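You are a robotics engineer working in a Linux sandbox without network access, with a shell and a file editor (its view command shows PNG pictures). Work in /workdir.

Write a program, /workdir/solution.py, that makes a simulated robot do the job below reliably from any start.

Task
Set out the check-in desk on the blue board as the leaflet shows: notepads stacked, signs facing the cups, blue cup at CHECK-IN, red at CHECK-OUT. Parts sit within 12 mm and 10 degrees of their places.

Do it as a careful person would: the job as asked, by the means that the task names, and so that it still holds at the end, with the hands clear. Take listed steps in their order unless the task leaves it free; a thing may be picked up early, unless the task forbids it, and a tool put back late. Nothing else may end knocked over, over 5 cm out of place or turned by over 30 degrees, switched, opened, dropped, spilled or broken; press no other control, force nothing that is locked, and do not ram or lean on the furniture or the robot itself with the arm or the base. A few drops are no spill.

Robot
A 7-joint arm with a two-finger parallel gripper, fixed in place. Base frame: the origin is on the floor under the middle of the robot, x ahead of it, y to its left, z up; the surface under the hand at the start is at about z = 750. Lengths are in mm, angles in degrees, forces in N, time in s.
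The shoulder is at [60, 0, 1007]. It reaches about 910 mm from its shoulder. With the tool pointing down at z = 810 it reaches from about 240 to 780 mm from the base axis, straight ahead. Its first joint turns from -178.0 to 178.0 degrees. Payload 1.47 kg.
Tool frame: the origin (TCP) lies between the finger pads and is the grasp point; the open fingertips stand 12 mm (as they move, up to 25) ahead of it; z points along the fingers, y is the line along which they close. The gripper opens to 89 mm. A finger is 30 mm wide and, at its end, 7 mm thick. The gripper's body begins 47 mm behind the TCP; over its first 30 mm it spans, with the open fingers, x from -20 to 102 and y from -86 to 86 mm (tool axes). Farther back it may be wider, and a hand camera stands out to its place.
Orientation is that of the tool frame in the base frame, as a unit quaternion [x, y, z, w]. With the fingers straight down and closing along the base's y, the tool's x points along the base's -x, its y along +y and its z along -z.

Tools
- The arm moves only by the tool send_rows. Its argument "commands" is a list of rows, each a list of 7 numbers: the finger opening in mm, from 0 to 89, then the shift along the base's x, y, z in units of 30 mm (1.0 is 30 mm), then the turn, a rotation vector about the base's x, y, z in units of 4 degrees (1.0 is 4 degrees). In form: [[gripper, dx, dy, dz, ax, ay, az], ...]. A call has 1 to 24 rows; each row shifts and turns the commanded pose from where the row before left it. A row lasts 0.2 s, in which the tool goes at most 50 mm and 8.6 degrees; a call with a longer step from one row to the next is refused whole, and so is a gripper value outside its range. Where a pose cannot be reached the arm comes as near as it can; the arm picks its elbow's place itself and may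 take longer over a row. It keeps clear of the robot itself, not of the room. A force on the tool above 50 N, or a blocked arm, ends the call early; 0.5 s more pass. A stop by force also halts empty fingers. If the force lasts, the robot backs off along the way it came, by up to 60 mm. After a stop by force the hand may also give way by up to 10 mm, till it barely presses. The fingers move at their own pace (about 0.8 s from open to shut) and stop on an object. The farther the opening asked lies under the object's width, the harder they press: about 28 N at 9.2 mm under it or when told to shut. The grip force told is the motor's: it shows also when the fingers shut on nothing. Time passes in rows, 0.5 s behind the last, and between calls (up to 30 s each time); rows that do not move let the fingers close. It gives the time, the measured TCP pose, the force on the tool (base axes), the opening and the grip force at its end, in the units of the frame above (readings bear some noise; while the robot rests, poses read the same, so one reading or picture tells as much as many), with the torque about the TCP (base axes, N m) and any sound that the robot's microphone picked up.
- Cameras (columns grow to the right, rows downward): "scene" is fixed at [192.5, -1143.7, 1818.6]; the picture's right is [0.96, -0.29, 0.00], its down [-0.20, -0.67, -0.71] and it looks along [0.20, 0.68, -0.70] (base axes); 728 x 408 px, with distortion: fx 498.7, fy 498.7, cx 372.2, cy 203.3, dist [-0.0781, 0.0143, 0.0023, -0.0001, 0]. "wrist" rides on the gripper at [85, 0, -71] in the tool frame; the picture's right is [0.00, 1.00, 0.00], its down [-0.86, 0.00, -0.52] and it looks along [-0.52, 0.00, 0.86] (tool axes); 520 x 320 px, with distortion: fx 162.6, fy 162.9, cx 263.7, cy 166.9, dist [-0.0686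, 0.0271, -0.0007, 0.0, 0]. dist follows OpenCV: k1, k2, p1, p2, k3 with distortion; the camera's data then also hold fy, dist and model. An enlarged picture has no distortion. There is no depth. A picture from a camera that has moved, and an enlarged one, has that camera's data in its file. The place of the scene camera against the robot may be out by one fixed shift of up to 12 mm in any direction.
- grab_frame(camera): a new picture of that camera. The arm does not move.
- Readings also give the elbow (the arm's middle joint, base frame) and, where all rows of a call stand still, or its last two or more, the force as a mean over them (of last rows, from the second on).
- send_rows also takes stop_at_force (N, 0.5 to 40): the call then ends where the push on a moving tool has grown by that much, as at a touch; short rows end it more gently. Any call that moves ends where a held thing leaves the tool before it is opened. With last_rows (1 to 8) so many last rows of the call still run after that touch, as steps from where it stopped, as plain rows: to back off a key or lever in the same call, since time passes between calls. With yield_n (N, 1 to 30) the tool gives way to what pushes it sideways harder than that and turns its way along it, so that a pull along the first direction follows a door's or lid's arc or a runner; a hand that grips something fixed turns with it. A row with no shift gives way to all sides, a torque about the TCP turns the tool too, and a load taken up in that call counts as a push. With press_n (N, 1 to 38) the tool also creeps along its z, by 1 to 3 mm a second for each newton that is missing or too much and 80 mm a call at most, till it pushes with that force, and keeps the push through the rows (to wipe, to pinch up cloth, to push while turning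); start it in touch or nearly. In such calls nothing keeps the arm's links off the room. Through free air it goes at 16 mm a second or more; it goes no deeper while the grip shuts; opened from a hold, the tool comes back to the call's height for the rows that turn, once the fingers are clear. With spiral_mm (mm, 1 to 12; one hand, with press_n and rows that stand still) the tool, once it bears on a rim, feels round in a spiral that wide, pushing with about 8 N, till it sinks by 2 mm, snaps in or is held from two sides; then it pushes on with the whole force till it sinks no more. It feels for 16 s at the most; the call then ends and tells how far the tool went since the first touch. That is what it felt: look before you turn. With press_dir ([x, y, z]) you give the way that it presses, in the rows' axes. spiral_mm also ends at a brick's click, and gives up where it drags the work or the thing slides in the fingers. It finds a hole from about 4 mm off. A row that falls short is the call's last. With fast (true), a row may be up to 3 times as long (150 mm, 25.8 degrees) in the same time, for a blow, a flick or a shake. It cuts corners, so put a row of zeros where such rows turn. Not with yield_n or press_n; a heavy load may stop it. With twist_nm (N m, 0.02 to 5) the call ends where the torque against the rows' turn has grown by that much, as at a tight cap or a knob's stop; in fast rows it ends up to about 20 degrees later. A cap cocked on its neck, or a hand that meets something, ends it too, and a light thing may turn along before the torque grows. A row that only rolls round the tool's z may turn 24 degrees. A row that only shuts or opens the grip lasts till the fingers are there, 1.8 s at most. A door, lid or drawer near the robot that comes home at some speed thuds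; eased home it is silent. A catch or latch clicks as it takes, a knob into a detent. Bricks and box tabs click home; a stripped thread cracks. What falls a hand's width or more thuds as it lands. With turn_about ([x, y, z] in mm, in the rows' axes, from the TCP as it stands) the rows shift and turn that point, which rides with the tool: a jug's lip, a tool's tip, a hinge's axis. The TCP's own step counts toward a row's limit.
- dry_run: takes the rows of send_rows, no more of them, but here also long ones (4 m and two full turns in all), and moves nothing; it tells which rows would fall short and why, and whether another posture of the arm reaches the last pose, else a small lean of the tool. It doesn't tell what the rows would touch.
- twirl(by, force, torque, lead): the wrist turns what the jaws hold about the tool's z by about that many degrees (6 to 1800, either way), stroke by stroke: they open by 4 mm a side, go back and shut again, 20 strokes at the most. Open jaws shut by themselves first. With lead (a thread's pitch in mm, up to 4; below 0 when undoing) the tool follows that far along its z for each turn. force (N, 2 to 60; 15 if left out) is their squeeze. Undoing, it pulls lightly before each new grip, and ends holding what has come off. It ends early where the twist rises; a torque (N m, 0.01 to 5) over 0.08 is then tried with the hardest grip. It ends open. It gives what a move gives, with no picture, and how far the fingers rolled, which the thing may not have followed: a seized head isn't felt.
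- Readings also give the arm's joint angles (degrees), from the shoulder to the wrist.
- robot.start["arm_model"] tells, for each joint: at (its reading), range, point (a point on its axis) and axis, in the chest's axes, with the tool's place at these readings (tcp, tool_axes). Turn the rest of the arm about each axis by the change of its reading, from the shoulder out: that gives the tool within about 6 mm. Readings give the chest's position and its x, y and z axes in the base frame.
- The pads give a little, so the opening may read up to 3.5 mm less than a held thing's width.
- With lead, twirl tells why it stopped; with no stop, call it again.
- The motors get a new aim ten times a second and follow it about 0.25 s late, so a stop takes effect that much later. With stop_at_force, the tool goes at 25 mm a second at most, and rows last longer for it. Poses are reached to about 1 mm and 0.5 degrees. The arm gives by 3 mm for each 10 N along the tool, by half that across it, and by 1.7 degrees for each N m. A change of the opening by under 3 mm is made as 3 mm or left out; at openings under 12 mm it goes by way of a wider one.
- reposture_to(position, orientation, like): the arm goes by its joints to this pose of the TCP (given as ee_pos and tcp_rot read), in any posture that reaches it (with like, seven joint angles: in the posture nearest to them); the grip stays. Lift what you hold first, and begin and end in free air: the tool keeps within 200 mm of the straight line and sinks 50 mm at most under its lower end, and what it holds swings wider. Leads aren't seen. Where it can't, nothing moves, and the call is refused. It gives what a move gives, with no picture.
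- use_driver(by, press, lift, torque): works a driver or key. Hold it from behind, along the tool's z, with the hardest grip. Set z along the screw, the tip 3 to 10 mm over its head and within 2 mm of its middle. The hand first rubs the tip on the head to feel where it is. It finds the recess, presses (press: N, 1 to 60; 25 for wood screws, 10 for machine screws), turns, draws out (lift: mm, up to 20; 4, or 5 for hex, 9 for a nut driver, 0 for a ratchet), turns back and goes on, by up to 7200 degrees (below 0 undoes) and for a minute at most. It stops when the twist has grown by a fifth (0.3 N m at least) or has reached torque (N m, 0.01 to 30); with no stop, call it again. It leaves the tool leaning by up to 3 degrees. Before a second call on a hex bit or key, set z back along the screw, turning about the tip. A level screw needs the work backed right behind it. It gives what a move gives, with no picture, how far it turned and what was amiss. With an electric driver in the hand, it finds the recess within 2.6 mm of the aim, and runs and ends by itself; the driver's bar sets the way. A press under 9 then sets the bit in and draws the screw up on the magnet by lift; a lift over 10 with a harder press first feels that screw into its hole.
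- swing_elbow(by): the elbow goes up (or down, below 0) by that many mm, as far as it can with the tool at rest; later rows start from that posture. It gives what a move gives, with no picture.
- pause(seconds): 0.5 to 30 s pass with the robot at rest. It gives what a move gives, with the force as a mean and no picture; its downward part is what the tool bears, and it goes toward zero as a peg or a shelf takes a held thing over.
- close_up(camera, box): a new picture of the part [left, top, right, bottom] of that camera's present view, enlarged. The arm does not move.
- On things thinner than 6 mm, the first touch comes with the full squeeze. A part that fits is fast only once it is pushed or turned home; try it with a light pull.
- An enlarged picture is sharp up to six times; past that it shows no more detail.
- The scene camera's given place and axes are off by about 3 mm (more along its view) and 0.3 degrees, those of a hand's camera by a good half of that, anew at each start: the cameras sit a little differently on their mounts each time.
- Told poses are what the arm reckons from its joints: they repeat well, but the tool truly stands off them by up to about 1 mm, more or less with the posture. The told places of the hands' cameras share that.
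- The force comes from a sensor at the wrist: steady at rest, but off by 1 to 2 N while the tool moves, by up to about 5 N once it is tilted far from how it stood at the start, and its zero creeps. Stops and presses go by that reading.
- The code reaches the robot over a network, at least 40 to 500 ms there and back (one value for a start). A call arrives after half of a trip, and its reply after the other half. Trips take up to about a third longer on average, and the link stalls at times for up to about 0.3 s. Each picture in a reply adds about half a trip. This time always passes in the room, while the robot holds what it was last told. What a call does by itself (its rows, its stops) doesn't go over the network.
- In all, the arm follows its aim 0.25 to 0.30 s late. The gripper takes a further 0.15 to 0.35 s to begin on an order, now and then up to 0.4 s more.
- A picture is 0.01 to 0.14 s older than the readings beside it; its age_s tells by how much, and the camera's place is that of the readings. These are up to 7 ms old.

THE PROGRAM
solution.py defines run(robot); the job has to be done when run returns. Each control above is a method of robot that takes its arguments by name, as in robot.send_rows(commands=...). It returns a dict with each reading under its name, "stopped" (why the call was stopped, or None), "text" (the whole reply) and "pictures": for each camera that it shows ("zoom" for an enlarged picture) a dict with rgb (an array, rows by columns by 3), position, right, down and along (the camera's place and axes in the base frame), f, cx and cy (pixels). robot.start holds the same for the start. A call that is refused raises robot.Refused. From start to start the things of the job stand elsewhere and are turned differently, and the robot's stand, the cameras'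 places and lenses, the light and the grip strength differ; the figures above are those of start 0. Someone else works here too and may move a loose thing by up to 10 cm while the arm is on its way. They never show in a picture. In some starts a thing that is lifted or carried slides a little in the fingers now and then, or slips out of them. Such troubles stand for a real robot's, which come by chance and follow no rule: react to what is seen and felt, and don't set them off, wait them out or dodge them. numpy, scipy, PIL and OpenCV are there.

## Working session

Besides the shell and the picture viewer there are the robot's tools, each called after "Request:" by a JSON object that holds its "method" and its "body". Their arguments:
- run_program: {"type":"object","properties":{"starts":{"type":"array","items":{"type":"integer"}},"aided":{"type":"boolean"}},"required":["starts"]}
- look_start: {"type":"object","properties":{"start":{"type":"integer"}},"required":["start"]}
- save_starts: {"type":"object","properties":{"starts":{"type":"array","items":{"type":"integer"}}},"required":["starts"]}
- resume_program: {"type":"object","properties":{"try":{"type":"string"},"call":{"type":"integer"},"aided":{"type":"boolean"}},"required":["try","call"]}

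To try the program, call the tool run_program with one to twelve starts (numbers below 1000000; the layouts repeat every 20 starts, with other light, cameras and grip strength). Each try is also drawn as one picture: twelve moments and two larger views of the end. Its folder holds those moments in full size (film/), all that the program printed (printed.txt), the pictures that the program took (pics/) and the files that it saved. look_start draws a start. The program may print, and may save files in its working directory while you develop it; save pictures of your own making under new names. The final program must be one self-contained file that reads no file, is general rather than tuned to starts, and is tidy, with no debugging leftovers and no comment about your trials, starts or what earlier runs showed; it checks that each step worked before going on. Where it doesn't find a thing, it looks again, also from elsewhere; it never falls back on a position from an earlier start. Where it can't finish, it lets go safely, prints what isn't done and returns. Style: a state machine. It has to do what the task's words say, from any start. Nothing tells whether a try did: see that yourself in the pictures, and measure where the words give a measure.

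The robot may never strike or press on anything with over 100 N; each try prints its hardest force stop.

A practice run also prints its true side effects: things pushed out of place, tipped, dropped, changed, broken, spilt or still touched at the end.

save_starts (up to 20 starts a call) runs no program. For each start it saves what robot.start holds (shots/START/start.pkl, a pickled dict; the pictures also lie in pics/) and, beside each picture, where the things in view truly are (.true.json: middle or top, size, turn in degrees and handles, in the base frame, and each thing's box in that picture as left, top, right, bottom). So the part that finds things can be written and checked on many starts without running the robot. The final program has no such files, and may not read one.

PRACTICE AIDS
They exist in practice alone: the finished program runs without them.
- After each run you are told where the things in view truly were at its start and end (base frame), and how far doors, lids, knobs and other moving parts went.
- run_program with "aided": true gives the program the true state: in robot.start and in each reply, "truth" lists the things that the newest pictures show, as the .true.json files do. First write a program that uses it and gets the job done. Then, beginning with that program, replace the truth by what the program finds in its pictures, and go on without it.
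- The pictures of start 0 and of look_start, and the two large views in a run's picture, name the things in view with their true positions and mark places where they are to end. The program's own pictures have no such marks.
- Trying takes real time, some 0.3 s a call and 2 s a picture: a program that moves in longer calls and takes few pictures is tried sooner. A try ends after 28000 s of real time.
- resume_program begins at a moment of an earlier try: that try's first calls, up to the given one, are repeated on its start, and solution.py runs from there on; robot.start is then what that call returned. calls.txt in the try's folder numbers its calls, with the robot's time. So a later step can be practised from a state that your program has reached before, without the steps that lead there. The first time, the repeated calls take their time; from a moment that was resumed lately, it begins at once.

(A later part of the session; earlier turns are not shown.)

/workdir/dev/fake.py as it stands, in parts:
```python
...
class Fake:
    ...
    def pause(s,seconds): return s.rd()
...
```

Request:
{"method": "run_program", "body": {"starts": [215,216,217,218,219,220,221,222,223,224,225,226]}}

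```text
start 215: the program ran to its end; ended at 756 s after 398 calls; force stops 0; side effects: none; picture: runs/042_start215/film.png
truly, at the start (base frame, mm): mesh pen pot middle [512.0, -408.0, 800.0], turned -73.0 degrees; whiteboard eraser middle [528.0, 296.0, 769.0], turned 4.0 degrees; yellow notepad middle [340.0, 379.0, 792.0], turned -83.0 degrees; yellow notepad middle [335.0, -455.0, 792.0], turned -87.0 degrees; hand gel middle [694.0, -207.0, 802.0], turned -92.0 degrees; check-in sign middle [711.0, -392.0, 770.0], turned -166.0 degrees; check-out sign middle [727.0, 298.0, 770.0], turned 11.0 degrees; cup holder middle [701.0, -8.0, 765.0], turned -90.0 degrees; blue paper cup middle [720.0, 126.0, 790.0], turned -101.0 degrees; cup holder middle [700.0, -119.0, 765.0], turned -85.0 degrees; red paper cup middle [720.0, 126.0, 798.0], turned -101.0 degrees; desk board middle [445.0, -50.0, 773.0], turned -90.0 degrees; right notepad cover middle [335.0, -456.0, 795.0], turned to -0.0 degrees (shut 0.0, open 182.0); check-in sign face middle [707.0, -375.0, 793.0], turned to -0.9 degrees (shut -55.0, open 60.0)
truly, at the end (base frame, mm): mesh pen pot middle [559.0, 146.0, 806.0], turned -13.0 degrees; whiteboard eraser middle [560.0, -252.0, 775.0], turned 0.0 degrees; yellow notepad middle [543.0, -52.0, 788.0], turned -90.0 degrees; yellow notepad middle [543.0, -51.0, 782.0], turned -90.0 degrees; hand gel middle [303.0, -50.0, 808.0], turned -86.0 degrees; check-in sign middle [393.0, 99.0, 756.0], turned -90.0 degrees; check-out sign middle [395.0, -201.0, 756.0], turned -91.0 degrees; cup holder middle [305.0, 100.0, 771.0], turned -67.0 degrees; blue paper cup middle [304.0, 101.0, 800.0], turned -88.0 degrees; cup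 holder middle [305.0, -201.0, 771.0], turned -114.0 degrees; red paper cup middle [305.0, -201.0, 800.0], turned -150.0 degrees; check-in sign face middle [375.0, 100.0, 780.0], turned to -0.4 degrees (shut -55.0, open 60.0); desk board middle [445.0, -50.0, 773.0], turned -90.0 degrees; notepad rest middle [340.0, 379.0, 770.0], turned -83.0 degrees; left notepad cover middle [543.0, -52.0, 791.0], turned to -0.0 degrees (shut 0.0, open 182.0); check-out sign face middle [377.0, -201.0, 779.0], turned to -1.0 degrees (shut -55.0, open 60.0)
truly, parts that move: right notepad cover turns from 0 (shut) to 182 (open) degrees: -0 at the start, -0 to -0 on the way, -0 at the end; check-in sign face turns from -55 (shut) to 60 (open) degrees: -0.9 at the start, -1.8 to 5.9 on the way, -0.4 at the end; left notepad cover turns from 0 (shut) to 182 (open) degrees: -0 at the start, -0 to -0 on the way, -0 at the end; check-out sign face turns from -55 (shut) to 60 (open) degrees: -0.9 at the start, -2.7 to 5 on the way, -1 at the end
The desk is set out.

start 216: the program ran to its end; ended at 810 s after 426 calls; force stops 0; side effects: none; picture: runs/042_start216/film.png
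truly, at the start (base frame, mm): mesh pen pot middle [519.0, -462.0, 800.0], turned -94.0 degrees; whiteboard eraser middle [530.0, 265.0, 769.0], turned 1.0 degrees; yellow notepad middle [321.0, 313.0, 792.0], turned -93.0 degrees; yellow notepad middle [334.0, -505.0, 792.0], turned -92.0 degrees; hand gel middle [738.0, -296.0, 802.0], turned -79.0 degrees; check-in sign middle [741.0, -459.0, 770.0], turned -174.0 degrees; check-out sign middle [719.0, 258.0, 770.0], turned 1.0 degrees; cup holder middle [707.0, -12.0, 765.0], turned -106.0 degrees; blue paper cup middle [716.0, 94.0, 790.0], turned -67.0 degrees; cup holder middle [718.0, -153.0, 765.0], turned -98.0 degrees; red paper cup middle [716.0, 94.0, 798.0], turned -67.0 degrees; left notepad cover middle [321.0, 312.0, 795.0], turned to -0.0 degrees (shut 0.0, open 182.0); desk board middle [445.0, -100.0, 773.0], turned -90.0 degrees; check-out sign face middle [719.0, 240.0, 793.0], turned to -0.9 degrees (shut -55.0, open 60.0); sign rest middle [719.0, 258.0, 760.0], turned 180.0 degrees
truly, at the end (base frame, mm): mesh pen pot middle [559.0, 102.0, 806.0], turned -39.0 degrees; whiteboard eraser middle [561.0, -301.0, 775.0], turned 0.0 degrees; yellow notepad middle [542.0, -98.0, 788.0], turned -90.0 degrees; yellow notepad middle [542.0, -104.0, 782.0], turned -90.0 degrees; hand gel middle [305.0, -100.0, 808.0], turned -137.0 degrees; check-in sign middle [398.0, 51.0, 756.0], turned -89.0 degrees; check-out sign middle [397.0, -248.0, 756.0], turned -90.0 degrees; cup holder middle [305.0, -249.0, 771.0], turned -150.0 degrees; blue paper cup middle [305.0, 50.0, 800.0], turned -61.0 degrees; cup holder middle [305.0, 50.0, 771.0], turned -74.0 degrees; red paper cup middle [306.0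, -249.0, 800.0], turned -118.0 degrees; check-in sign face middle [380.0, 51.0, 779.0], turned to -1.0 degrees (shut -55.0, open 60.0); notepad rest middle [321.0, 313.0, 770.0], turned -93.0 degrees; desk board middle [445.0, -100.0, 773.0], turned -90.0 degrees; left notepad cover middle [542.0, -99.0, 791.0], turned to -0.0 degrees (shut 0.0, open 182.0); check-out sign face middle [379.0, -248.0, 779.0], turned to -1.1 degrees (shut -55.0, open 60.0)
truly, parts that move: left notepad cover turns from 0 (shut) to 182 (open) degrees: -0 at the start, -0 to -0 on the way, -0 at the end; check-out sign face turns from -55 (shut) to 60 (open) degrees: -0.9 at the start, -2.4 to 5.2 on the way, -1.1 at the end; right notepad cover turns from 0 (shut) to 182 (open) degrees: -0 at the start, -0 to -0 on the way, -0 at the end; check-in sign face turns from -55 (shut) to 60 (open) degrees: -0.9 at the start, -2.2 to 5.2 on the way, -1 at the end
approach: the eraser has moved
The desk is set out.

start 217: the program ran to its end; ended at 610 s after 397 calls; force stops 0; side effects: none; picture: runs/042_start217/film.png
truly, at the start (base frame, mm): mesh pen pot middle [513.0, -469.0, 800.0], turned -86.0 degrees; whiteboard eraser middle [511.0, 242.0, 769.0], turned 19.0 degrees; yellow notepad middle [325.0, 327.0, 792.0], turned -94.0 degrees; yellow notepad middle [331.0, -529.0, 792.0], turned -77.0 degrees; hand gel middle [737.0, -303.0, 802.0], turned -109.0 degrees; check-in sign middle [704.0, -453.0, 770.0], turned -169.0 degrees; check-out sign middle [718.0, 227.0, 770.0], turned 1.0 degrees; cup holder middle [727.0, -34.0, 765.0], turned -114.0 degrees; blue paper cup middle [708.0, 80.0, 790.0], turned -82.0 degrees; cup holder middle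 [725.0, -155.0, 765.0], turned -111.0 degrees; red paper cup middle [708.0, 80.0, 798.0], turned -82.0 degrees; desk board middle [445.0, -100.0, 773.0], turned -90.0 degrees; check-out sign face middle [718.0, 209.0, 793.0], turned to -0.9 degrees (shut -55.0, open 60.0)
truly, at the end (base frame, mm): mesh pen pot middle [560.0, 98.0, 806.0], turned -29.0 degrees; whiteboard eraser middle [563.0, -300.0, 775.0], turned 0.0 degrees; yellow notepad middle [542.0, -101.0, 788.0], turned -90.0 degrees; yellow notepad middle [542.0, -101.0, 782.0], turned -90.0 degrees; hand gel middle [305.0, -99.0, 808.0], turned -167.0 degrees; check-in sign middle [395.0, 48.0, 756.0], turned -90.0 degrees; check-out sign middle [395.0, -250.0, 756.0], turned -90.0 degrees; cup holder middle [305.0, 51.0, 771.0], turned -100.0 degrees; blue paper cup middle [306.0, 52.0, 800.0], turned -74.0 degrees; cup holder middle [305.0, -249.0, 771.0], turned -144.0 degrees; red paper cup middle [305.0, -249.0, 800.0], turned -132.0 degrees; check-in sign face middle [377.0, 48.0, 779.0], turned to -0.9 degrees (shut -55.0, open 60.0); notepad rest middle [325.0, 327.0, 770.0], turned -94.0 degrees; desk board middle [445.0, -100.0, 773.0], turned -90.0 degrees; left notepad cover middle [542.0, -101.0, 791.0], turned to -0.0 degrees (shut 0.0, open 182.0); check-out sign face middle [377.0, -250.0, 779.0], turned to -1.1 degrees (shut -55.0, open 60.0)
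truly, parts that move: check-out sign face turns from -55 (shut) to 60 (open) degrees: -0.9 at the start, -2.7 to 5.2 on the way, -1.1 at the end; left notepad cover turns from 0 (shut) to 182 (open) degrees: -0 at the start, -0 to -0 on the way, -0 at the end; right notepad cover turns from 0 (shut) to 182 (open) degrees: -0 at the start, -0 to -0 on the way, -0 at the end; check-in sign face turns from -55 (shut) to 60 (open) degrees: -0.9 at the start, -2 to 5.3 on the way, -0.9 at the end
The desk is set out.

start 218: the program ran to its end; ended at 765 s after 512 calls; force stops 0; side effects: none; picture: runs/042_start218/film.png
truly, at the start (base frame, mm): mesh pen pot middle [512.0, -364.0, 800.0], turned -88.0 degrees; whiteboard eraser middle [529.0, 356.0, 769.0], turned 9.0 degrees; yellow notepad middle [343.0, 427.0, 792.0], turned -93.0 degrees; yellow notepad middle [322.0, -445.0, 792.0], turned -75.0 degrees; hand gel middle [723.0, -160.0, 802.0], turned -112.0 degrees; check-in sign middle [698.0, -354.0, 770.0], turned 160.0 degrees; check-out sign middle [734.0, 346.0, 770.0], turned -7.0 degrees; cup holder middle [744.0, 88.0, 765.0], turned -80.0 degrees; blue paper cup middle [737.0, 190.0, 790.0], turned -75.0 degrees; cup holder middle [744.0, -66.0, 765.0], turned -92.0 degrees; red paper cup middle [737.0, 190.0, 798.0], turned -75.0 degrees; desk board middle [445.0, 0.0, 773.0], turned -90.0 degrees; left notepad cover middle [343.0, 426.0, 795.0], turned to -0.0 degrees (shut 0.0, open 182.0)
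truly, at the end (base frame, mm): mesh pen pot middle [560.0, 199.0, 806.0], turned -29.0 degrees; whiteboard eraser middle [561.0, -200.0, 775.0], turned 0.0 degrees; yellow notepad middle [543.0, 1.0, 782.0], turned -90.0 degrees; yellow notepad middle [543.0, -2.0, 788.0], turned -90.0 degrees; hand gel middle [304.0, 0.0, 808.0], turned -158.0 degrees; check-in sign middle [394.0, 152.0, 756.0], turned -90.0 degrees; check-out sign middle [393.0, -151.0, 756.0], turned -90.0 degrees; cup holder middle [303.0, -150.0, 771.0], turned -84.0 degrees; blue paper cup middle [303.0, 151.0, 800.0], turned -1.0 degrees; cup holder middle [304.0, 150.0, 771.0], turned -85.0 degrees; red paper cup middle [303.0, -152.0, 800.0], turned -74.0 degrees; check-in sign face middle [376.0, 152.0, 779.0], turned to -0.8 degrees (shut -55.0, open 60.0); desk board middle [445.0, 0.0, 773.0], turned -90.0 degrees; right notepad cover middle [543.0, -2.0, 791.0], turned to -0.0 degrees (shut 0.0, open 182.0); left notepad cover middle [543.0, 0.0, 785.0], turned to -0.0 degrees (shut 0.0, open 182.0); check-out sign face middle [375.0, -151.0, 779.0], turned to -0.9 degrees (shut -55.0, open 60.0)
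truly, parts that move: left notepad cover turns from 0 (shut) to 182 (open) degrees: -0 at the start, -0 to -0 on the way, -0 at the end; right notepad cover turns from 0 (shut) to 182 (open) degrees: -0 at the start, -0 to -0 on the way, -0 at the end; check-in sign face turns from -55 (shut) to 60 (open) degrees: -0.9 at the start, -2.7 to 5 on the way, -0.8 at the end; check-out sign face turns from -55 (shut) to 60 (open) degrees: -0.9 at the start, -2.4 to 5.3 on the way, -0.9 at the end
take: the pen pot has moved
carry: stopped in row 20: the held thing left the tool; the commanded pose is now the measured one
The desk is set out.

start 219: the program ran to its end; ended at 690 s after 396 calls; force stops 0; side effects: desk cup broken; picture: runs/042_start219/film.png
truly, at the start (base frame, mm): mesh pen pot middle [527.0, -370.0, 800.0], turned -90.0 degrees; whiteboard eraser middle [527.0, 373.0, 769.0], turned 11.0 degrees; yellow notepad middle [331.0, 400.0, 792.0], turned -90.0 degrees; yellow notepad middle [362.0, -441.0, 792.0], turned -85.0 degrees; hand gel middle [741.0, -179.0, 802.0], turned -115.0 degrees; check-in sign middle [702.0, -337.0, 770.0], turned 175.0 degrees; check-out sign middle [736.0, 342.0, 770.0], turned 2.0 degrees; cup holder middle [728.0, 71.0, 765.0], turned -98.0 degrees; blue paper cup middle [732.0, 219.0, 790.0], turned -104.0 degrees; cup holder middle [707.0, -60.0, 765.0], turned -61.0 degrees; red paper cup middle [732.0, 219.0, 798.0], turned -104.0 degrees; desk board middle [445.0, 0.0, 773.0], turned -90.0 degrees
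truly, at the end (base frame, mm): mesh pen pot middle [560.0, 198.0, 806.0], turned -30.0 degrees; whiteboard eraser middle [562.0, -202.0, 775.0], turned 0.0 degrees; yellow notepad middle [543.0, 0.0, 782.0], turned -90.0 degrees; yellow notepad middle [543.0, -1.0, 788.0], turned -90.0 degrees; hand gel middle [304.0, -2.0, 808.0], turned -161.0 degrees; check-in sign middle [395.0, 148.0, 756.0], turned -89.0 degrees; check-out sign middle [395.0, -151.0, 756.0], turned -90.0 degrees; cup holder middle [305.0, 150.0, 771.0], turned -103.0 degrees; blue paper cup middle [305.0, 150.0, 800.0], turned -64.0 degrees; cup holder middle [306.0, -151.0, 771.0], turned -88.0 degrees; red paper cup middle [306.0, -152.0, 800.0], turned -127.0 degrees; check-in sign face middle [377.0, 148.0, 779.0], turned to -0.8 degrees (shut -55.0, open 60.0); desk board middle [445.0, 0.0, 773.0], turned -90.0 degrees; right notepad cover middle [543.0, -2.0, 791.0], turned to -0.0 degrees (shut 0.0, open 182.0); left notepad cover middle [543.0, -1.0, 785.0], turned to -0.0 degrees (shut 0.0, open 182.0); check-out sign face middle [377.0, -151.0, 779.0], turned to -1.2 degrees (shut -55.0, open 60.0)
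truly, parts that move: left notepad cover turns from 0 (shut) to 182 (open) degrees: -0 at the start, -0 to -0 on the way, -0 at the end; right notepad cover turns from 0 (shut) to 182 (open) degrees: -0 at the start, -0 to -0 on the way, -0 at the end; check-in sign face turns from -55 (shut) to 60 (open) degrees: -0.9 at the start, -2.3 to 5 on the way, -0.8 at the end; check-out sign face turns from -55 (shut) to 60 (open) degrees: -0.9 at the start, -2.8 to 5.1 on the way, -1.2 at the end
The desk is set out.

start 220: the program ran to its end; ended at 885 s after 429 calls; force stops 0; side effects: none; picture: runs/042_start220/film.png
truly, at the start (base frame, mm): mesh pen pot middle [509.0, -446.0, 800.0], turned -98.0 degrees; whiteboard eraser middle [535.0, 257.0, 769.0], turned -2.0 degrees; yellow notepad middle [321.0, 317.0, 792.0], turned -95.0 degrees; yellow notepad middle [335.0, -530.0, 792.0], turned -93.0 degrees; hand gel middle [714.0, -262.0, 802.0], turned -98.0 degrees; check-in sign middle [737.0, -454.0, 770.0], turned -163.0 degrees; check-out sign middle [729.0, 240.0, 770.0], turned -4.0 degrees; cup holder middle [708.0, -15.0, 765.0], turned -86.0 degrees; blue paper cup middle [706.0, 123.0, 790.0], turned -89.0 degrees; cup holder middle [692.0, -160.0, 765.0], turned -92.0 degrees; red paper cup middle [706.0, 123.0, 798.0], turned -89.0 degrees; desk board middle [445.0, -100.0, 773.0], turned -90.0 degrees; check-in sign face middle [732.0, -437.0, 793.0], turned to -0.9 degrees (shut -55.0, open 60.0); right notepad cover middle [335.0, -531.0, 795.0], turned to -0.0 degrees (shut 0.0, open 182.0); notepad rest middle [335.0, -530.0, 770.0], turned -93.0 degrees; sign rest middle [737.0, -454.0, 760.0], turned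 17.0 degrees
truly, at the end (base frame, mm): mesh pen pot middle [560.0, 100.0, 806.0], turned -43.0 degrees; whiteboard eraser middle [562.0, -301.0, 775.0], turned 0.0 degrees; yellow notepad middle [542.0, -97.0, 788.0], turned -90.0 degrees; yellow notepad middle [542.0, -102.0, 782.0], turned -90.0 degrees; hand gel middle [305.0, -98.0, 808.0], turned -157.0 degrees; check-in sign middle [397.0, 51.0, 756.0], turned -91.0 degrees; check-out sign middle [395.0, -249.0, 756.0], turned -90.0 degrees; cup holder middle [306.0, 49.0, 771.0], turned -86.0 degrees; blue paper cup middle [305.0, 49.0, 800.0], turned -87.0 degrees; cup holder middle [306.0, -250.0, 771.0], turned -123.0 degrees; red paper cup middle [305.0, -249.0, 800.0], turned -143.0 degrees; check-in sign face middle [379.0, 51.0, 779.0], turned to -0.9 degrees (shut -55.0, open 60.0); notepad rest middle [321.0, 317.0, 770.0], turned -95.0 degrees; desk board middle [445.0, -100.0, 773.0], turned -90.0 degrees; left notepad cover middle [542.0, -98.0, 791.0], turned to -0.0 degrees (shut 0.0, open 182.0); check-out sign face middle [377.0, -249.0, 779.0], turned to -1.1 degrees (shut -55.0, open 60.0)
truly, parts that move: check-in sign face turns from -55 (shut) to 60 (open) degrees: -0.9 at the start, -2.4 to 5.3 on the way, -0.9 at the end; right notepad cover turns from 0 (shut) to 182 (open) degrees: -0 at the start, -0 to -0 on the way, -0 at the end; check-out sign face turns from -55 (shut) to 60 (open) degrees: -0.9 at the start, -2.6 to 5.1 on the way, -1.1 at the end; left notepad cover turns from 0 (shut) to 182 (open) degrees: -0 at the start, -0 to -0 on the way, -0 at the end
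take: stopped in row 6: the force on the tool changed by as much as was asked; the commanded pose now lies on the row's line, as far along as the tool got
The desk is set out.

start 221: the program ran to its end; ended at 845 s after 438 calls; force stops 0; side effects: none; picture: runs/042_start221/film.png
truly, at the start (base frame, mm): mesh pen pot middle [538.0, -431.0, 800.0], turned -98.0 degrees; whiteboard eraser middle [530.0, 308.0, 769.0], turned -10.0 degrees; yellow notepad middle [330.0, 396.0, 792.0], turned -87.0 degrees; yellow notepad middle [335.0, -475.0, 792.0], turned -108.0 degrees; hand gel middle [691.0, -204.0, 802.0], turned -81.0 degrees; check-in sign middle [724.0, -413.0, 770.0], turned 178.0 degrees; check-out sign middle [725.0, 311.0, 770.0], turned 6.0 degrees; cup holder middle [721.0, 45.0, 765.0], turned -74.0 degrees; blue paper cup middle [723.0, 180.0, 790.0], turned -71.0 degrees; cup holder middle [714.0, -126.0, 765.0], turned -87.0 degrees; red paper cup middle [723.0, 180.0, 798.0], turned -71.0 degrees; left notepad cover middle [330.0, 395.0, 795.0], turned to -0.0 degrees (shut 0.0, open 182.0); notepad rest middle [330.0, 396.0, 770.0], turned -87.0 degrees; check-out sign face middle [727.0, 293.0, 793.0], turned to -0.9 degrees (shut -55.0, open 60.0); sign rest middle [725.0, 311.0, 760.0], turned -175.0 degrees
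truly, at the end (base frame, mm): mesh pen pot middle [560.0, 151.0, 806.0], turned -39.0 degrees; whiteboard eraser middle [562.0, -249.0, 775.0], turned 0.0 degrees; yellow notepad middle [543.0, -49.0, 782.0], turned -90.0 degrees; yellow notepad middle [543.0, -53.0, 788.0], turned -90.0 degrees; hand gel middle [306.0, -50.0, 808.0], turned -77.0 degrees; check-in sign middle [395.0, 101.0, 756.0], turned -90.0 degrees; check-out sign middle [396.0, -199.0, 756.0], turned -90.0 degrees; cup holder middle [305.0, 101.0, 771.0], turned -86.0 degrees; blue paper cup middle [306.0, 101.0, 800.0], turned -5.0 degrees; cup holder middle [305.0, -200.0, 771.0], turned -115.0 degrees; red paper cup middle [304.0, -200.0, 800.0], turned -68.0 degrees; check-in sign face middle [377.0, 101.0, 779.0], turned to -1.0 degrees (shut -55.0, open 60.0); desk board middle [445.0, -50.0, 773.0], turned -90.0 degrees; right notepad cover middle [543.0, -53.0, 791.0], turned to -0.0 degrees (shut 0.0, open 182.0); left notepad cover middle [543.0, -50.0, 785.0], turned to -0.0 degrees (shut 0.0, open 182.0); notepad rest middle [330.0, 396.0, 770.0], turned -87.0 degrees
truly, parts that move: left notepad cover turns from 0 (shut) to 182 (open) degrees: -0 at the start, -0 to -0 on the way, -0 at the end; check-out sign face turns from -55 (shut) to 60 (open) degrees: -0.9 at the start, -2.4 to 5 on the way, -1 at the end; right notepad cover turns from 0 (shut) to 182 (open) degrees: -0 at the start, -0 to -0 on the way, -0 at the end; check-in sign face turns from -55 (shut) to 60 (open) degrees: -0.9 at the start, -2.5 to 5.3 on the way, -1 at the end
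carry: stopped in row 6: the held thing left the tool; the commanded pose is now the measured one
The desk is set out.

start 222: the program ran to its end; ended at 646 s after 396 calls; force stops 0; side effects: none; picture: runs/042_start222/film.png
truly, at the start (base frame, mm): mesh pen pot middle [521.0, -404.0, 800.0], turned -85.0 degrees; whiteboard eraser middle [536.0, 337.0, 769.0], turned 5.0 degrees; yellow notepad middle [330.0, 390.0, 792.0], turned -88.0 degrees; yellow notepad middle [328.0, -465.0, 792.0], turned -85.0 degrees; hand gel middle [705.0, -239.0, 802.0], turned -97.0 degrees; check-in sign middle [731.0, -405.0, 770.0], turned 162.0 degrees; check-out sign middle [745.0, 287.0, 770.0], turned 11.0 degrees; cup holder middle [702.0, 11.0, 765.0], turned -79.0 degrees; blue paper cup middle [715.0, 164.0, 790.0], turned -93.0 degrees; cup holder middle [715.0, -94.0, 765.0], turned -82.0 degrees; red paper cup middle [715.0, 164.0, 798.0], turned -93.0 degrees; desk board middle [445.0, -50.0, 773.0], turned -90.0 degrees; check-out sign face middle [748.0, 269.0, 793.0], turned to -0.9 degrees (shut -55.0, open 60.0); desk leaflet middle [896.0, -60.0, 883.0], turned -99.0 degrees
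truly, at the end (base frame, mm): mesh pen pot middle [560.0, 148.0, 806.0], turned -26.0 degrees; whiteboard eraser middle [562.0, -251.0, 775.0], turned 0.0 degrees; yellow notepad middle [542.0, -50.0, 782.0], turned -90.0 degrees; yellow notepad middle [542.0, -55.0, 788.0], turned -90.0 degrees; hand gel middle [305.0, -49.0, 808.0], turned -148.0 degrees; check-in sign middle [395.0, 99.0, 756.0], turned -90.0 degrees; check-out sign middle [395.0, -201.0, 756.0], turned -90.0 degrees; cup holder middle [305.0, 100.0, 771.0], turned -57.0 degrees; blue paper cup middle [305.0, 99.0, 800.0], turned -146.0 degrees; cup holder middle [304.0, -200.0, 771.0], turned -114.0 degrees; red paper cup middle [303.0, -201.0, 800.0], turned 153.0 degrees; check-in sign face middle [377.0, 99.0, 779.0], turned to -1.1 degrees (shut -55.0, open 60.0); desk board middle [445.0, -50.0, 773.0], turned -90.0 degrees; right notepad cover middle [542.0, -56.0, 791.0], turned to -0.0 degrees (shut 0.0, open 182.0); left notepad cover middle [542.0, -51.0, 785.0], turned to -0.0 degrees (shut 0.0, open 182.0); notepad rest middle [330.0, 390.0, 770.0], turned -88.0 degrees
truly, parts that move: check-out sign face turns from -55 (shut) to 60 (open) degrees: -0.9 at the start, -2.2 to 5.1 on the way, -1.1 at the end; left notepad cover turns from 0 (shut) to 182 (open) degrees: -0 at the start, -0 to -0 on the way, -0 at the end; right notepad cover turns from 0 (shut) to 182 (open) degrees: -0 at the start, -0 to -0 on the way, -0 at the end; check-in sign face turns from -55 (shut) to 60 (open) degrees: -0.9 at the start, -2.7 to 5.1 on the way, -1.1 at the end
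The desk is set out.

start 223: the program ran to its end; ended at 675 s after 426 calls; force stops 0; side effects: none; picture: runs/042_start223/film.png
truly, at the start (base frame, mm): mesh pen pot middle [509.0, -385.0, 800.0], turned -88.0 degrees; whiteboard eraser middle [521.0, 324.0, 769.0], turned -7.0 degrees; yellow notepad middle [336.0, 363.0, 792.0], turned -85.0 degrees; yellow notepad middle [324.0, -467.0, 792.0], turned -97.0 degrees; hand gel middle [727.0, -230.0, 802.0], turned -75.0 degrees; check-in sign middle [696.0, -404.0, 770.0], turned 162.0 degrees; check-out sign middle [733.0, 300.0, 770.0], turned -5.0 degrees; cup holder middle [699.0, 29.0, 765.0], turned -83.0 degrees; blue paper cup middle [712.0, 171.0, 790.0], turned -68.0 degrees; cup holder middle [710.0, -125.0, 765.0], turned -103.0 degrees; red paper cup middle [712.0, 171.0, 798.0], turned -68.0 degrees; left notepad cover middle [336.0, 363.0, 795.0], turned to -0.0 degrees (shut 0.0, open 182.0); check-out sign face middle [732.0, 282.0, 793.0], turned to -0.9 degrees (shut -55.0, open 60.0); sign rest middle [733.0, 300.0, 760.0], turned 174.0 degrees; desk board middle [445.0, -50.0, 773.0], turned -90.0 degrees
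truly, at the end (base frame, mm): mesh pen pot middle [558.0, 148.0, 806.0], turned -29.0 degrees; whiteboard eraser middle [560.0, -250.0, 775.0], turned 0.0 degrees; yellow notepad middle [542.0, -52.0, 788.0], turned -90.0 degrees; yellow notepad middle [542.0, -53.0, 782.0], turned -90.0 degrees; hand gel middle [305.0, -49.0, 808.0], turned -8.0 degrees; check-in sign middle [391.0, 100.0, 756.0], turned -90.0 degrees; check-out sign middle [394.0, -200.0, 756.0], turned -90.0 degrees; cup holder middle [305.0, -200.0, 771.0], turned -125.0 degrees; blue paper cup middle [304.0, 99.0, 800.0], turned -59.0 degrees; cup holder middle [305.0, 99.0, 771.0], turned -70.0 degrees; red paper cup middle [305.0, -200.0, 800.0], turned -118.0 degrees; check-in sign face middle [373.0, 100.0, 779.0], turned to -1.1 degrees (shut -55.0, open 60.0); desk board middle [445.0, -50.0, 773.0], turned -90.0 degrees; notepad rest middle [336.0, 363.0, 770.0], turned -85.0 degrees; left notepad cover middle [542.0, -53.0, 791.0], turned to -0.0 degrees (shut 0.0, open 182.0); right notepad cover middle [542.0, -54.0, 785.0], turned to -0.0 degrees (shut 0.0, open 182.0)
truly, parts that move: left notepad cover turns from 0 (shut) to 182 (open) degrees: -0 at the start, -0 to -0 on the way, -0 at the end; check-out sign face turns from -55 (shut) to 60 (open) degrees: -0.9 at the start, -2.5 to 5 on the way, -1.1 at the end; right notepad cover turns from 0 (shut) to 182 (open) degrees: -0 at the start, -0 to -0 on the way, -0 at the end; check-in sign face turns from -55 (shut) to 60 (open) degrees: -0.9 at the start, -2.5 to 6.5 on the way, -1.1 at the end
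take: stopped in row 7: the force on the tool changed by as much as was asked; the commanded pose now lies on the row's line, as far along as the tool got
The desk is set out.

start 224: the program ran to its end; ended at 672 s after 448 calls; force stops 0; side effects: none; picture: runs/042_start224/film.png
truly, at the start (base frame, mm): mesh pen pot middle [500.0, -442.0, 800.0], turned -91.0 degrees; whiteboard eraser middle [534.0, 281.0, 769.0], turned -9.0 degrees; yellow notepad middle [321.0, 322.0, 792.0], turned -80.0 degrees; yellow notepad middle [334.0, -516.0, 792.0], turned -85.0 degrees; hand gel middle [710.0, -273.0, 802.0], turned -77.0 degrees; check-in sign middle [710.0, -464.0, 770.0], turned -165.0 degrees; check-out sign middle [743.0, 235.0, 770.0], turned -2.0 degrees; cup holder middle [715.0, -4.0, 765.0], turned -126.0 degrees; blue paper cup middle [719.0, 101.0, 790.0], turned -81.0 degrees; cup holder middle [743.0, -175.0, 765.0], turned -99.0 degrees; red paper cup middle [719.0, 101.0, 798.0], turned -81.0 degrees; desk board middle [445.0, -100.0, 773.0], turned -90.0 degrees
truly, at the end (base frame, mm): mesh pen pot middle [559.0, 100.0, 806.0], turned -36.0 degrees; whiteboard eraser middle [561.0, -300.0, 775.0], turned -1.0 degrees; yellow notepad middle [542.0, -101.0, 788.0], turned -90.0 degrees; yellow notepad middle [542.0, -104.0, 782.0], turned -90.0 degrees; hand gel middle [304.0, -100.0, 808.0], turned -135.0 degrees; check-in sign middle [395.0, 49.0, 756.0], turned -90.0 degrees; check-out sign middle [394.0, -249.0, 756.0], turned -90.0 degrees; cup holder middle [305.0, 50.0, 771.0], turned -114.0 degrees; blue paper cup middle [305.0, 51.0, 800.0], turned -81.0 degrees; cup holder middle [305.0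, -251.0, 771.0], turned -140.0 degrees; red paper cup middle [304.0, -250.0, 800.0], turned -140.0 degrees; check-in sign face middle [377.0, 49.0, 779.0], turned to -1.1 degrees (shut -55.0, open 60.0); notepad rest middle [321.0, 322.0, 770.0], turned -80.0 degrees; desk board middle [445.0, -100.0, 773.0], turned -90.0 degrees; left notepad cover middle [542.0, -102.0, 791.0], turned to -0.0 degrees (shut 0.0, open 182.0); right notepad cover middle [542.0, -105.0, 785.0], turned to -0.0 degrees (shut 0.0, open 182.0)
truly, parts that move: left notepad cover turns from 0 (shut) to 182 (open) degrees: -0 at the start, -0 to -0 on the way, -0 at the end; right notepad cover turns from 0 (shut) to 182 (open) degrees: -0 at the start, -0 to -0 on the way, -0 at the end; check-out sign face turns from -55 (shut) to 60 (open) degrees: -0.9 at the start, -2.2 to 6.2 on the way, -0.4 at the end; check-in sign face turns from -55 (shut) to 60 (open) degrees: -0.9 at the start, -2.5 to 5.3 on the way, -1.1 at the end
carry: stopped in row 13: the held thing left the tool; the commanded pose is now the measured one
The desk is set out.

start 225: the program ran to its end; ended at 623 s after 398 calls; force stops 0; side effects: none; picture: runs/042_start225/film.png
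truly, at the start (base frame, mm): mesh pen pot middle [528.0, -432.0, 800.0], turned -89.0 degrees; whiteboard eraser middle [517.0, 266.0, 769.0], turned 28.0 degrees; yellow notepad middle [336.0, 346.0, 792.0], turned -92.0 degrees; yellow notepad middle [343.0, -504.0, 792.0], turned -96.0 degrees; hand gel middle [714.0, -275.0, 802.0], turned -108.0 degrees; check-in sign middle [710.0, -453.0, 770.0], turned 161.0 degrees; check-out sign middle [742.0, 241.0, 770.0], turned -5.0 degrees; cup holder middle [703.0, -51.0, 765.0], turned -83.0 degrees; blue paper cup middle [737.0, 113.0, 790.0], turned -78.0 degrees; cup holder middle [734.0, -156.0, 765.0], turned -69.0 degrees; red paper cup middle [737.0, 113.0, 798.0], turned -78.0 degrees; left notepad cover middle [336.0, 346.0, 795.0], turned to -0.0 degrees (shut 0.0, open 182.0); check-out sign face middle [741.0, 223.0, 793.0], turned to -0.9 degrees (shut -55.0, open 60.0); sign rest middle [742.0, 241.0, 760.0], turned 174.0 degrees
truly, at the end (base frame, mm): mesh pen pot middle [560.0, 102.0, 806.0], turned -36.0 degrees; whiteboard eraser middle [560.0, -301.0, 775.0], turned 0.0 degrees; yellow notepad middle [543.0, -99.0, 788.0], turned -90.0 degrees; yellow notepad middle [543.0, -101.0, 782.0], turned -90.0 degrees; hand gel middle [306.0, -100.0, 808.0], turned -138.0 degrees; check-in sign middle [396.0, 49.0, 756.0], turned -90.0 degrees; check-out sign middle [395.0, -251.0, 756.0], turned -90.0 degrees; cup holder middle [304.0, 50.0, 771.0], turned -66.0 degrees; blue paper cup middle [304.0, 50.0, 800.0], turned -135.0 degrees; cup holder middle [305.0, -250.0, 771.0], turned -102.0 degrees; red paper cup middle [304.0, -249.0, 800.0], turned 177.0 degrees; check-in sign face middle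 [378.0, 49.0, 779.0], turned to -1.1 degrees (shut -55.0, open 60.0); notepad rest middle [336.0, 346.0, 770.0], turned -92.0 degrees; desk board middle [445.0, -100.0, 773.0], turned -90.0 degrees; left notepad cover middle [543.0, -100.0, 791.0], turned to -0.0 degrees (shut 0.0, open 182.0); right notepad cover middle [543.0, -102.0, 785.0], turned to -0.0 degrees (shut 0.0, open 182.0)
truly, parts that move: left notepad cover turns from 0 (shut) to 182 (open) degrees: -0 at the start, -0 to -0 on the way, -0 at the end; check-out sign face turns from -55 (shut) to 60 (open) degrees: -0.9 at the start, -2.3 to 5.1 on the way, -1.1 at the end; right notepad cover turns from 0 (shut) to 182 (open) degrees: -0 at the start, -0 to -0 on the way, -0 at the end; check-in sign face turns from -55 (shut) to 60 (open) degrees: -0.9 at the start, -2.2 to 5.1 on the way, -1.1 at the end
The desk is set out.

start 226: the program ran to its end; ended at 677 s after 462 calls; force stops 0; side effects: none; picture: runs/042_start226/film.png
truly, at the start (base frame, mm): mesh pen pot middle [536.0, -436.0, 800.0], turned -93.0 degrees; whiteboard eraser middle [517.0, 251.0, 769.0], turned 26.0 degrees; yellow notepad middle [325.0, 293.0, 792.0], turned -90.0 degrees; yellow notepad middle [326.0, -509.0, 792.0], turned -80.0 degrees; hand gel middle [703.0, -293.0, 802.0], turned -95.0 degrees; check-in sign middle [732.0, -449.0, 770.0], turned 172.0 degrees; check-out sign middle [727.0, 244.0, 770.0], turned 1.0 degrees; cup holder middle [715.0, -7.0, 765.0], turned -55.0 degrees; blue paper cup middle [705.0, 112.0, 790.0], turned -90.0 degrees; cup holder middle [731.0, -145.0, 765.0], turned -88.0 degrees; red paper cup middle [705.0, 112.0, 798.0], turned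 -90.0 degrees; left notepad cover middle [325.0, 292.0, 795.0], turned to -0.0 degrees (shut 0.0, open 182.0); notepad rest middle [325.0, 293.0, 770.0], turned -90.0 degrees
truly, at the end (base frame, mm): mesh pen pot middle [560.0, 99.0, 806.0], turned -34.0 degrees; whiteboard eraser middle [561.0, -300.0, 775.0], turned 0.0 degrees; yellow notepad middle [542.0, -101.0, 788.0], turned -90.0 degrees; yellow notepad middle [542.0, -104.0, 782.0], turned -90.0 degrees; hand gel middle [305.0, -101.0, 808.0], turned -152.0 degrees; check-in sign middle [391.0, 52.0, 756.0], turned -91.0 degrees; check-out sign middle [395.0, -250.0, 756.0], turned -90.0 degrees; cup holder middle [305.0, 50.0, 771.0], turned -14.0 degrees; blue paper cup middle [305.0, 50.0, 800.0], turned -86.0 degrees; cup holder middle [305.0, -250.0, 771.0], turned -122.0 degrees; red paper cup middle [304.0, -250.0, 800.0], turned -143.0 degrees; check-in sign face middle [373.0, 52.0, 779.0], turned to -1.0 degrees (shut -55.0, open 60.0); notepad rest middle [325.0, 293.0, 770.0], turned -90.0 degrees; desk board middle [445.0, -100.0, 773.0], turned -90.0 degrees; left notepad cover middle [542.0, -102.0, 791.0], turned to -0.0 degrees (shut 0.0, open 182.0); right notepad cover middle [542.0, -105.0, 785.0], turned to -0.0 degrees (shut 0.0, open 182.0)
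truly, parts that move: left notepad cover turns from 0 (shut) to 182 (open) degrees: -0 at the start, -0 to -0 on the way, -0 at the end; right notepad cover turns from 0 (shut) to 182 (open) degrees: -0 at the start, -0 to -0 on the way, -0 at the end; check-out sign face turns from -55 (shut) to 60 (open) degrees: -0.9 at the start, -2.6 to 5.1 on the way, -1 at the end; check-in sign face turns from -55 (shut) to 60 (open) degrees: -0.9 at the start, -2.3 to 6.3 on the way, -1 at the end
carry: stopped in row 1: the held thing left the tool; the commanded pose is now the measured one
The desk is set out.
```

```bash
cd /workdir; sed -n '262,350p' runs/042_start219/calls.txt | awk '{printf "%s:%s:%s  ", $1,$2,$4} NR%8==0{print ""}'; echo; ls runs/042_start219/pics | tail -75 | grep png | tr '\n' ' '; cat dev/harness.py | head -70
```

```text
262:481.5:send_rows  263:482.7:pause  264:483.9:pause  265:485.5:send_rows  266:492.2:send_rows  267:493.1:send_rows  268:494.3:pause  269:495.5:send_rows  
270:496.7:pause  271:499.4:send_rows  272:501.1:send_rows  273:502.4:pause  274:504.1:send_rows  275:504.4:close_up  276:504.7:close_up  277:512.7:send_rows  
278:514.0:pause  279:516.6:reposture_to  280:518.4:reposture_to  281:520.6:send_rows  282:520.8:close_up  283:521.1:close_up  284:522.7:send_rows  285:526.2:send_rows  
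286:526.5:close_up  287:526.8:close_up  288:528.3:send_rows  289:531.0:send_rows  290:532.2:pause  291:533.4:pause  292:535.0:send_rows  293:541.6:send_rows  
294:543.0:send_rows  295:544.2:pause  296:545.6:send_rows  297:546.9:pause  298:549.5:send_rows  299:551.4:send_rows  300:552.7:pause  301:554.6:send_rows  
302:554.8:close_up  303:555.2:close_up  304:557.6:send_rows  305:558.8:pause  306:560.3:send_rows  307:562.3:reposture_to  308:564.3:reposture_to  309:565.5:send_rows  
310:565.7:close_up  311:566.0:close_up  312:567.6:send_rows  313:570.3:send_rows  314:570.5:close_up  315:570.9:close_up  316:572.5:send_rows  317:574.8:send_rows  
318:576.1:pause  319:577.3:pause  320:578.9:send_rows  321:585.0:send_rows  322:586.2:pause  323:587.4:send_rows  324:588.6:pause  325:591.1:send_rows  
326:592.9:send_rows  327:594.1:pause  328:595.9:send_rows  329:596.1:close_up  330:596.4:close_up  331:605.9:send_rows  332:607.1:pause  333:609.8:reposture_to  
334:611.6:reposture_to  335:612.8:send_rows  336:613.0:close_up  337:613.3:close_up  338:615.6:send_rows  339:620.0:send_rows  340:620.3:close_up  341:620.6:close_up  
342:622.1:send_rows  343:624.1:send_rows  344:625.3:pause  345:626.6:pause  346:628.1:send_rows  347:634.9:send_rows  348:635.9:send_rows  349:637.1:pause  
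350:638.3:pause  
315_zoom.png 321_zoom.png 322_zoom.png 325_zoom.png 326_zoom.png 342_zoom.png 343_zoom.png 351_zoom.png 352_zoom.png 355_zoom.png 356_zoom.png 371_zoom.png 372_zoom.png 378_zoom.png 379_zoom.png 382_zoom.png 383_zoom.png 398_zoom.png 399_zoom.png 404_zoom.png 405_zoom.png 406_zoom.png 409_zoom.png 410_zoom.png 411_zoom.png 415_zoom.png 416_zoom.png 417_zoom.png 420_zoom.png 421_zoom.png 422_zoom.png 428_zoom.png 429_zoom.png 430_zoom.png 437_zoom.png 438_zoom.png 439_zoom.png 440_zoom.png 

# ---- development harness (never in the final file) ----
import pickle,traceback,time as _time
np.set_printoptions(suppress=True,linewidth=220)
TNAME={'pen pot':'mesh pen pot','eraser':'whiteboard eraser','lower notepad':'yellow notepad','upper notepad':'yellow notepad','CHECK-IN sign':'check-in sign','CHECK-OUT sign':'check-out sign','CHECK-IN holder':'cup holder','CHECK-OUT holder':'cup holder','blue cup':'blue paper cup','red cup':'red paper cup','hand gel':'hand gel'}
H=dict(truth=[],log=[],job=None,state='X x')
def true_error(name,T):
    c=[t for ts in H['truth'][-20:][::-1] for t in ts if t['name']==TNAME[name]]
    if not c: return ''
    newest=[t for ts in H['truth'][-2:] for t in ts if t['name']==TNAME[name]]
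    c=newest if newest and (name[-3:] not in('pad','der') or len({str(t['centre']) for t in newest})>1) else c
    t=min(c,key=lambda t:np.linalg.norm(np.r_[t['centre'][:2],t['foot_top_z'][0]]-T[:3,3]))
    yaw=0 if name[-3:] in('pot','der','cup','gel') else wrap(yaw_of(T)-t['yaw']-90*(name!='eraser'))
    return f"ERR {np.r_[T[:3,3]-np.r_[t['centre'][:2],t['foot_top_z'][0]],yaw].round(1)}"+(f" tilt {t['tilt']}" if t['tilt'] else '')
def DBG(*a):
    if a[0]=='STATE':
        H['state']=f'{a[1]} {a[2]}';j=H['job']
        if j.desk and a[1] in('SEARCH','APPROACH'):
            with open('desks.pkl','ab') as f: pickle.dump(dict(tag=H['state'],n=H.get('n'),nested=j.desk.nested,fixtures=j.desk.fixtures,parts=[dict(p.__dict__) for p in j.desk.parts],q=j.arm.joints,tool=j.arm.pose),f)
    if a[0]=='  confirm': a=a[:2]+(a[2][:3,3].round(1),)+a[3:]+(H['state'].split()[0],true_error(a[1],a[2]))
    if a[0]=='  found?' and a[3]: a=a+(true_error(a[1],flat(*a[3][0],a[3][1])),)
    print(' '.join(str(x) for x in a).replace('np.float64','').replace('array',''))
def keep(e):
    with open('stream.pkl','ab') as f: pickle.dump(e,f)
class Proxy:
    def __init__(s,r): s.r=r;s.start=r.start;s.Refused=r.Refused
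    def __getattr__(s,k):
        def f(**kw):
            out=(k=='send_rows' and 'SABOTAGE' in globals() and SABOTAGE(s.r,kw)) or getattr(s.r,k)(**kw)
            if k=='close_up':
                a=H['job'].arm;H['truth']=H['truth'][-30:]+[out.get('truth',[])];H['n']=H.get('n',0)+1
                keep(dict(tag=H['state'],pic=out['pictures']['zoom'],truth=out.get('truth',[]),tool=a.pose,q=a.joints,width=a.width,time=a.reading['time'],cam=kw['camera']))
            return out
        return f
def run(robot):
    t0=_time.process_time();job=H['job']=Job(Proxy(robot))
    if 'PREPARE' in globals(): PREPARE(job)
    try: job.run()
    except Exception: print(traceback.format_exc())
    pickle.dump(dict(board=job.desk and job.desk.board,cams={k:(c.correction,c.white) for k,c in job.eyes.cameras.items()}),open('log.pkl','wb'))
    print('cpu',round(_time.process_time()-t0),'pictures',H.get('n'),'time',job.arm.reading['time'],'MB',__import__('resource').getrusage(0).ru_maxrss//1000)
    print(' '*2600)
```

```bash
cd /workdir && cat > solution.py <<'E'
def run(robot):
    s=robot.start
    print({k:s.get(k) for k in ('time','ee_pos','width','gripper_force','contact_force','wrist_torque','stopped')})
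    r=robot.pause(seconds=0.5); print(r['text'][:600])
E
sed -n '277p;289p;317p' runs/042_start219/calls.txt
```

```text
277 512.7 s send_rows
289 531.0 s send_rows
317 574.8 s send_rows
```

Request:
{"method": "resume_program", "body": {"try": "042_start219", "call": 313}}

```text
start 219: the program ran to its end; ended at 572 s after 1 calls; force stops 0; side effects: none; picture: runs/043_start219/film.png
truly, at the start (base frame, mm): mesh pen pot middle [527.0, -370.0, 800.0], turned -90.0 degrees; whiteboard eraser middle [527.0, 373.0, 769.0], turned 11.0 degrees; yellow notepad middle [331.0, 400.0, 792.0], turned -90.0 degrees; yellow notepad middle [362.0, -441.0, 792.0], turned -85.0 degrees; hand gel middle [741.0, -179.0, 802.0], turned -115.0 degrees; check-in sign middle [702.0, -337.0, 770.0], turned 175.0 degrees; check-out sign middle [736.0, 342.0, 770.0], turned 2.0 degrees; cup holder middle [728.0, 71.0, 765.0], turned -98.0 degrees; blue paper cup middle [732.0, 219.0, 790.0], turned -104.0 degrees; cup holder middle [707.0, -60.0, 765.0], turned -61.0 degrees; red paper cup middle [732.0, 219.0, 798.0], turned -104.0 degrees; desk board middle [445.0, 0.0, 773.0], turned -90.0 degrees
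truly, at the end (base frame, mm): mesh pen pot middle [560.0, 198.0, 806.0], turned -30.0 degrees; whiteboard eraser middle [562.0, -202.0, 775.0], turned 0.0 degrees; yellow notepad middle [543.0, 0.0, 782.0], turned -90.0 degrees; yellow notepad middle [543.0, -1.0, 788.0], turned -90.0 degrees; hand gel middle [741.0, -179.0, 802.0], turned -115.0 degrees; check-in sign middle [395.0, 148.0, 756.0], turned -89.0 degrees; check-out sign middle [395.0, -151.0, 756.0], turned -90.0 degrees; cup holder middle [305.0, 150.0, 771.0], turned -103.0 degrees; blue paper cup middle [304.0, 151.0, 800.0], turned -64.0 degrees; cup holder middle [306.0, -151.0, 771.0], turned -88.0 degrees; red paper cup middle [304.0, 151.0, 808.0], turned -64.0 degrees; check-in sign face middle [377.0, 148.0, 779.0], turned to -0.9 degrees (shut -55.0, open 60.0); desk board middle [445.0, 0.0, 773.0], turned -90.0 degrees; notepad rest middle [331.0, 400.0, 770.0], turned -90.0 degrees; right notepad cover middle [543.0, -2.0, 791.0], turned to -0.0 degrees (shut 0.0, open 182.0); left notepad cover middle [543.0, -1.0, 785.0], turned to -0.0 degrees (shut 0.0, open 182.0)
truly, parts that move: left notepad cover turns from 0 (shut) to 182 (open) degrees: -0 at the start, -0 to -0 on the way, -0 at the end; right notepad cover turns from 0 (shut) to 182 (open) degrees: -0 at the start, -0 to -0 on the way, -0 at the end; check-in sign face turns from -55 (shut) to 60 (open) degrees: -0.9 at the start, -2.3 to 5 on the way, -0.9 at the end; check-out sign face turns from -55 (shut) to 60 (open) degrees: -0.9 at the start, -2.8 to 5.1 on the way, -1.4 at the end
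{'time': 570.3, 'ee_pos': [304.0, 150.0, 861.9], 'width': 79.9, 'gripper_force': 0.0, 'contact_force': [0.0, 0.2, 0.1], 'wrist_torque': [-0.03, 0.01, 0.0], 'stopped': None}
time: 571.5
ee_pos: [304.0, 150.1, 861.9]
tcp_rot: [0.969, 0.246, 0.0, -0.001]
contact_force: [0.1, 0.3, 0.0]
mean force: [0.07, 0.3, -0.01]
wrist_torque: [-0.04, 0.02, 0.0]
width: 79.9
gripper_force: 0.0
joint angles: [29.8, -27.7, 1.8, 161.7, 1.3, 46.0, 2.0]
elbow: [-19.2, -43.0, 1291.0]
chest position: [0.1, 0.0, 1006.9]
chest axes: [[1.0, 0.0, 0.0], [0.0, 1.0, 0.0], [0.0, 0.0, 1.0]]
```

Request:
{"method": "resume_program", "body": {"try": "042_start219", "call": 319}}

```text
start 219: the program ran to its end; ended at 579 s after 1 calls; force stops 0; side effects: desk cup broken; desk cup is still touched; picture: runs/044_start219/film.png
truly, at the start (base frame, mm): mesh pen pot middle [527.0, -370.0, 800.0], turned -90.0 degrees; whiteboard eraser middle [527.0, 373.0, 769.0], turned 11.0 degrees; yellow notepad middle [331.0, 400.0, 792.0], turned -90.0 degrees; yellow notepad middle [362.0, -441.0, 792.0], turned -85.0 degrees; hand gel middle [741.0, -179.0, 802.0], turned -115.0 degrees; check-in sign middle [702.0, -337.0, 770.0], turned 175.0 degrees; check-out sign middle [736.0, 342.0, 770.0], turned 2.0 degrees; cup holder middle [728.0, 71.0, 765.0], turned -98.0 degrees; blue paper cup middle [732.0, 219.0, 790.0], turned -104.0 degrees; cup holder middle [707.0, -60.0, 765.0], turned -61.0 degrees; red paper cup middle [732.0, 219.0, 798.0], turned -104.0 degrees; desk board middle [445.0, 0.0, 773.0], turned -90.0 degrees
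truly, at the end (base frame, mm): mesh pen pot middle [560.0, 198.0, 806.0], turned -30.0 degrees; whiteboard eraser middle [562.0, -202.0, 775.0], turned 0.0 degrees; yellow notepad middle [543.0, 0.0, 782.0], turned -90.0 degrees; yellow notepad middle [543.0, -1.0, 788.0], turned -90.0 degrees; hand gel middle [741.0, -179.0, 802.0], turned -115.0 degrees; check-in sign middle [395.0, 148.0, 756.0], turned -89.0 degrees; check-out sign middle [395.0, -151.0, 756.0], turned -90.0 degrees; cup holder middle [305.0, 150.0, 771.0], turned -103.0 degrees; blue paper cup middle [305.0, 150.0, 800.0], turned -64.0 degrees; cup holder middle [306.0, -151.0, 771.0], turned -88.0 degrees; red paper cup middle [305.0, 150.0, 808.0], turned -64.0 degrees; check-in sign face middle [377.0, 148.0, 779.0], turned to -0.8 degrees (shut -55.0, open 60.0); desk board middle [445.0, 0.0, 773.0], turned -90.0 degrees; notepad rest middle [331.0, 400.0, 770.0], turned -90.0 degrees; right notepad cover middle [543.0, -2.0, 791.0], turned to -0.0 degrees (shut 0.0, open 182.0); left notepad cover middle [543.0, -1.0, 785.0], turned to -0.0 degrees (shut 0.0, open 182.0)
truly, parts that move: check-in sign face turns from -55 (shut) to 60 (open) degrees: -0.9 at the start, -0.9 to -0.8 on the way, -0.8 at the end; right notepad cover turns from 0 (shut) to 182 (open) degrees: -0 at the start, -0 to -0 on the way, -0 at the end; left notepad cover turns from 0 (shut) to 182 (open) degrees: -0 at the start, -0 to -0 on the way, -0 at the end
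{'time': 577.3, 'ee_pos': [303.8, 150.0, 862.0], 'width': 56.9, 'gripper_force': 1.9, 'contact_force': [-0.2, 0.1, -0.2], 'wrist_torque': [-0.02, -0.02, 0.0], 'stopped': None}
time: 578.5
ee_pos: [303.8, 150.0, 862.0]
tcp_rot: [0.969, 0.246, 0.0, -0.001]
contact_force: [0.0, 0.2, -0.1]
mean force: [-0.05, 0.23, -0.18]
wrist_torque: [-0.03, 0.0, 0.0]
width: 56.9
gripper_force: 2.1
joint angles: [29.8, -27.8, 1.9, 161.8, 1.3, 46.0, 2.1]
elbow: [-18.8, -43.1, 1290.9]
chest position: [0.1, 0.0, 1006.9]
chest axes: [[1.0, 0.0, 0.0], [0.0, 1.0, 0.0], [0.0, 0.0, 1.0]]
```

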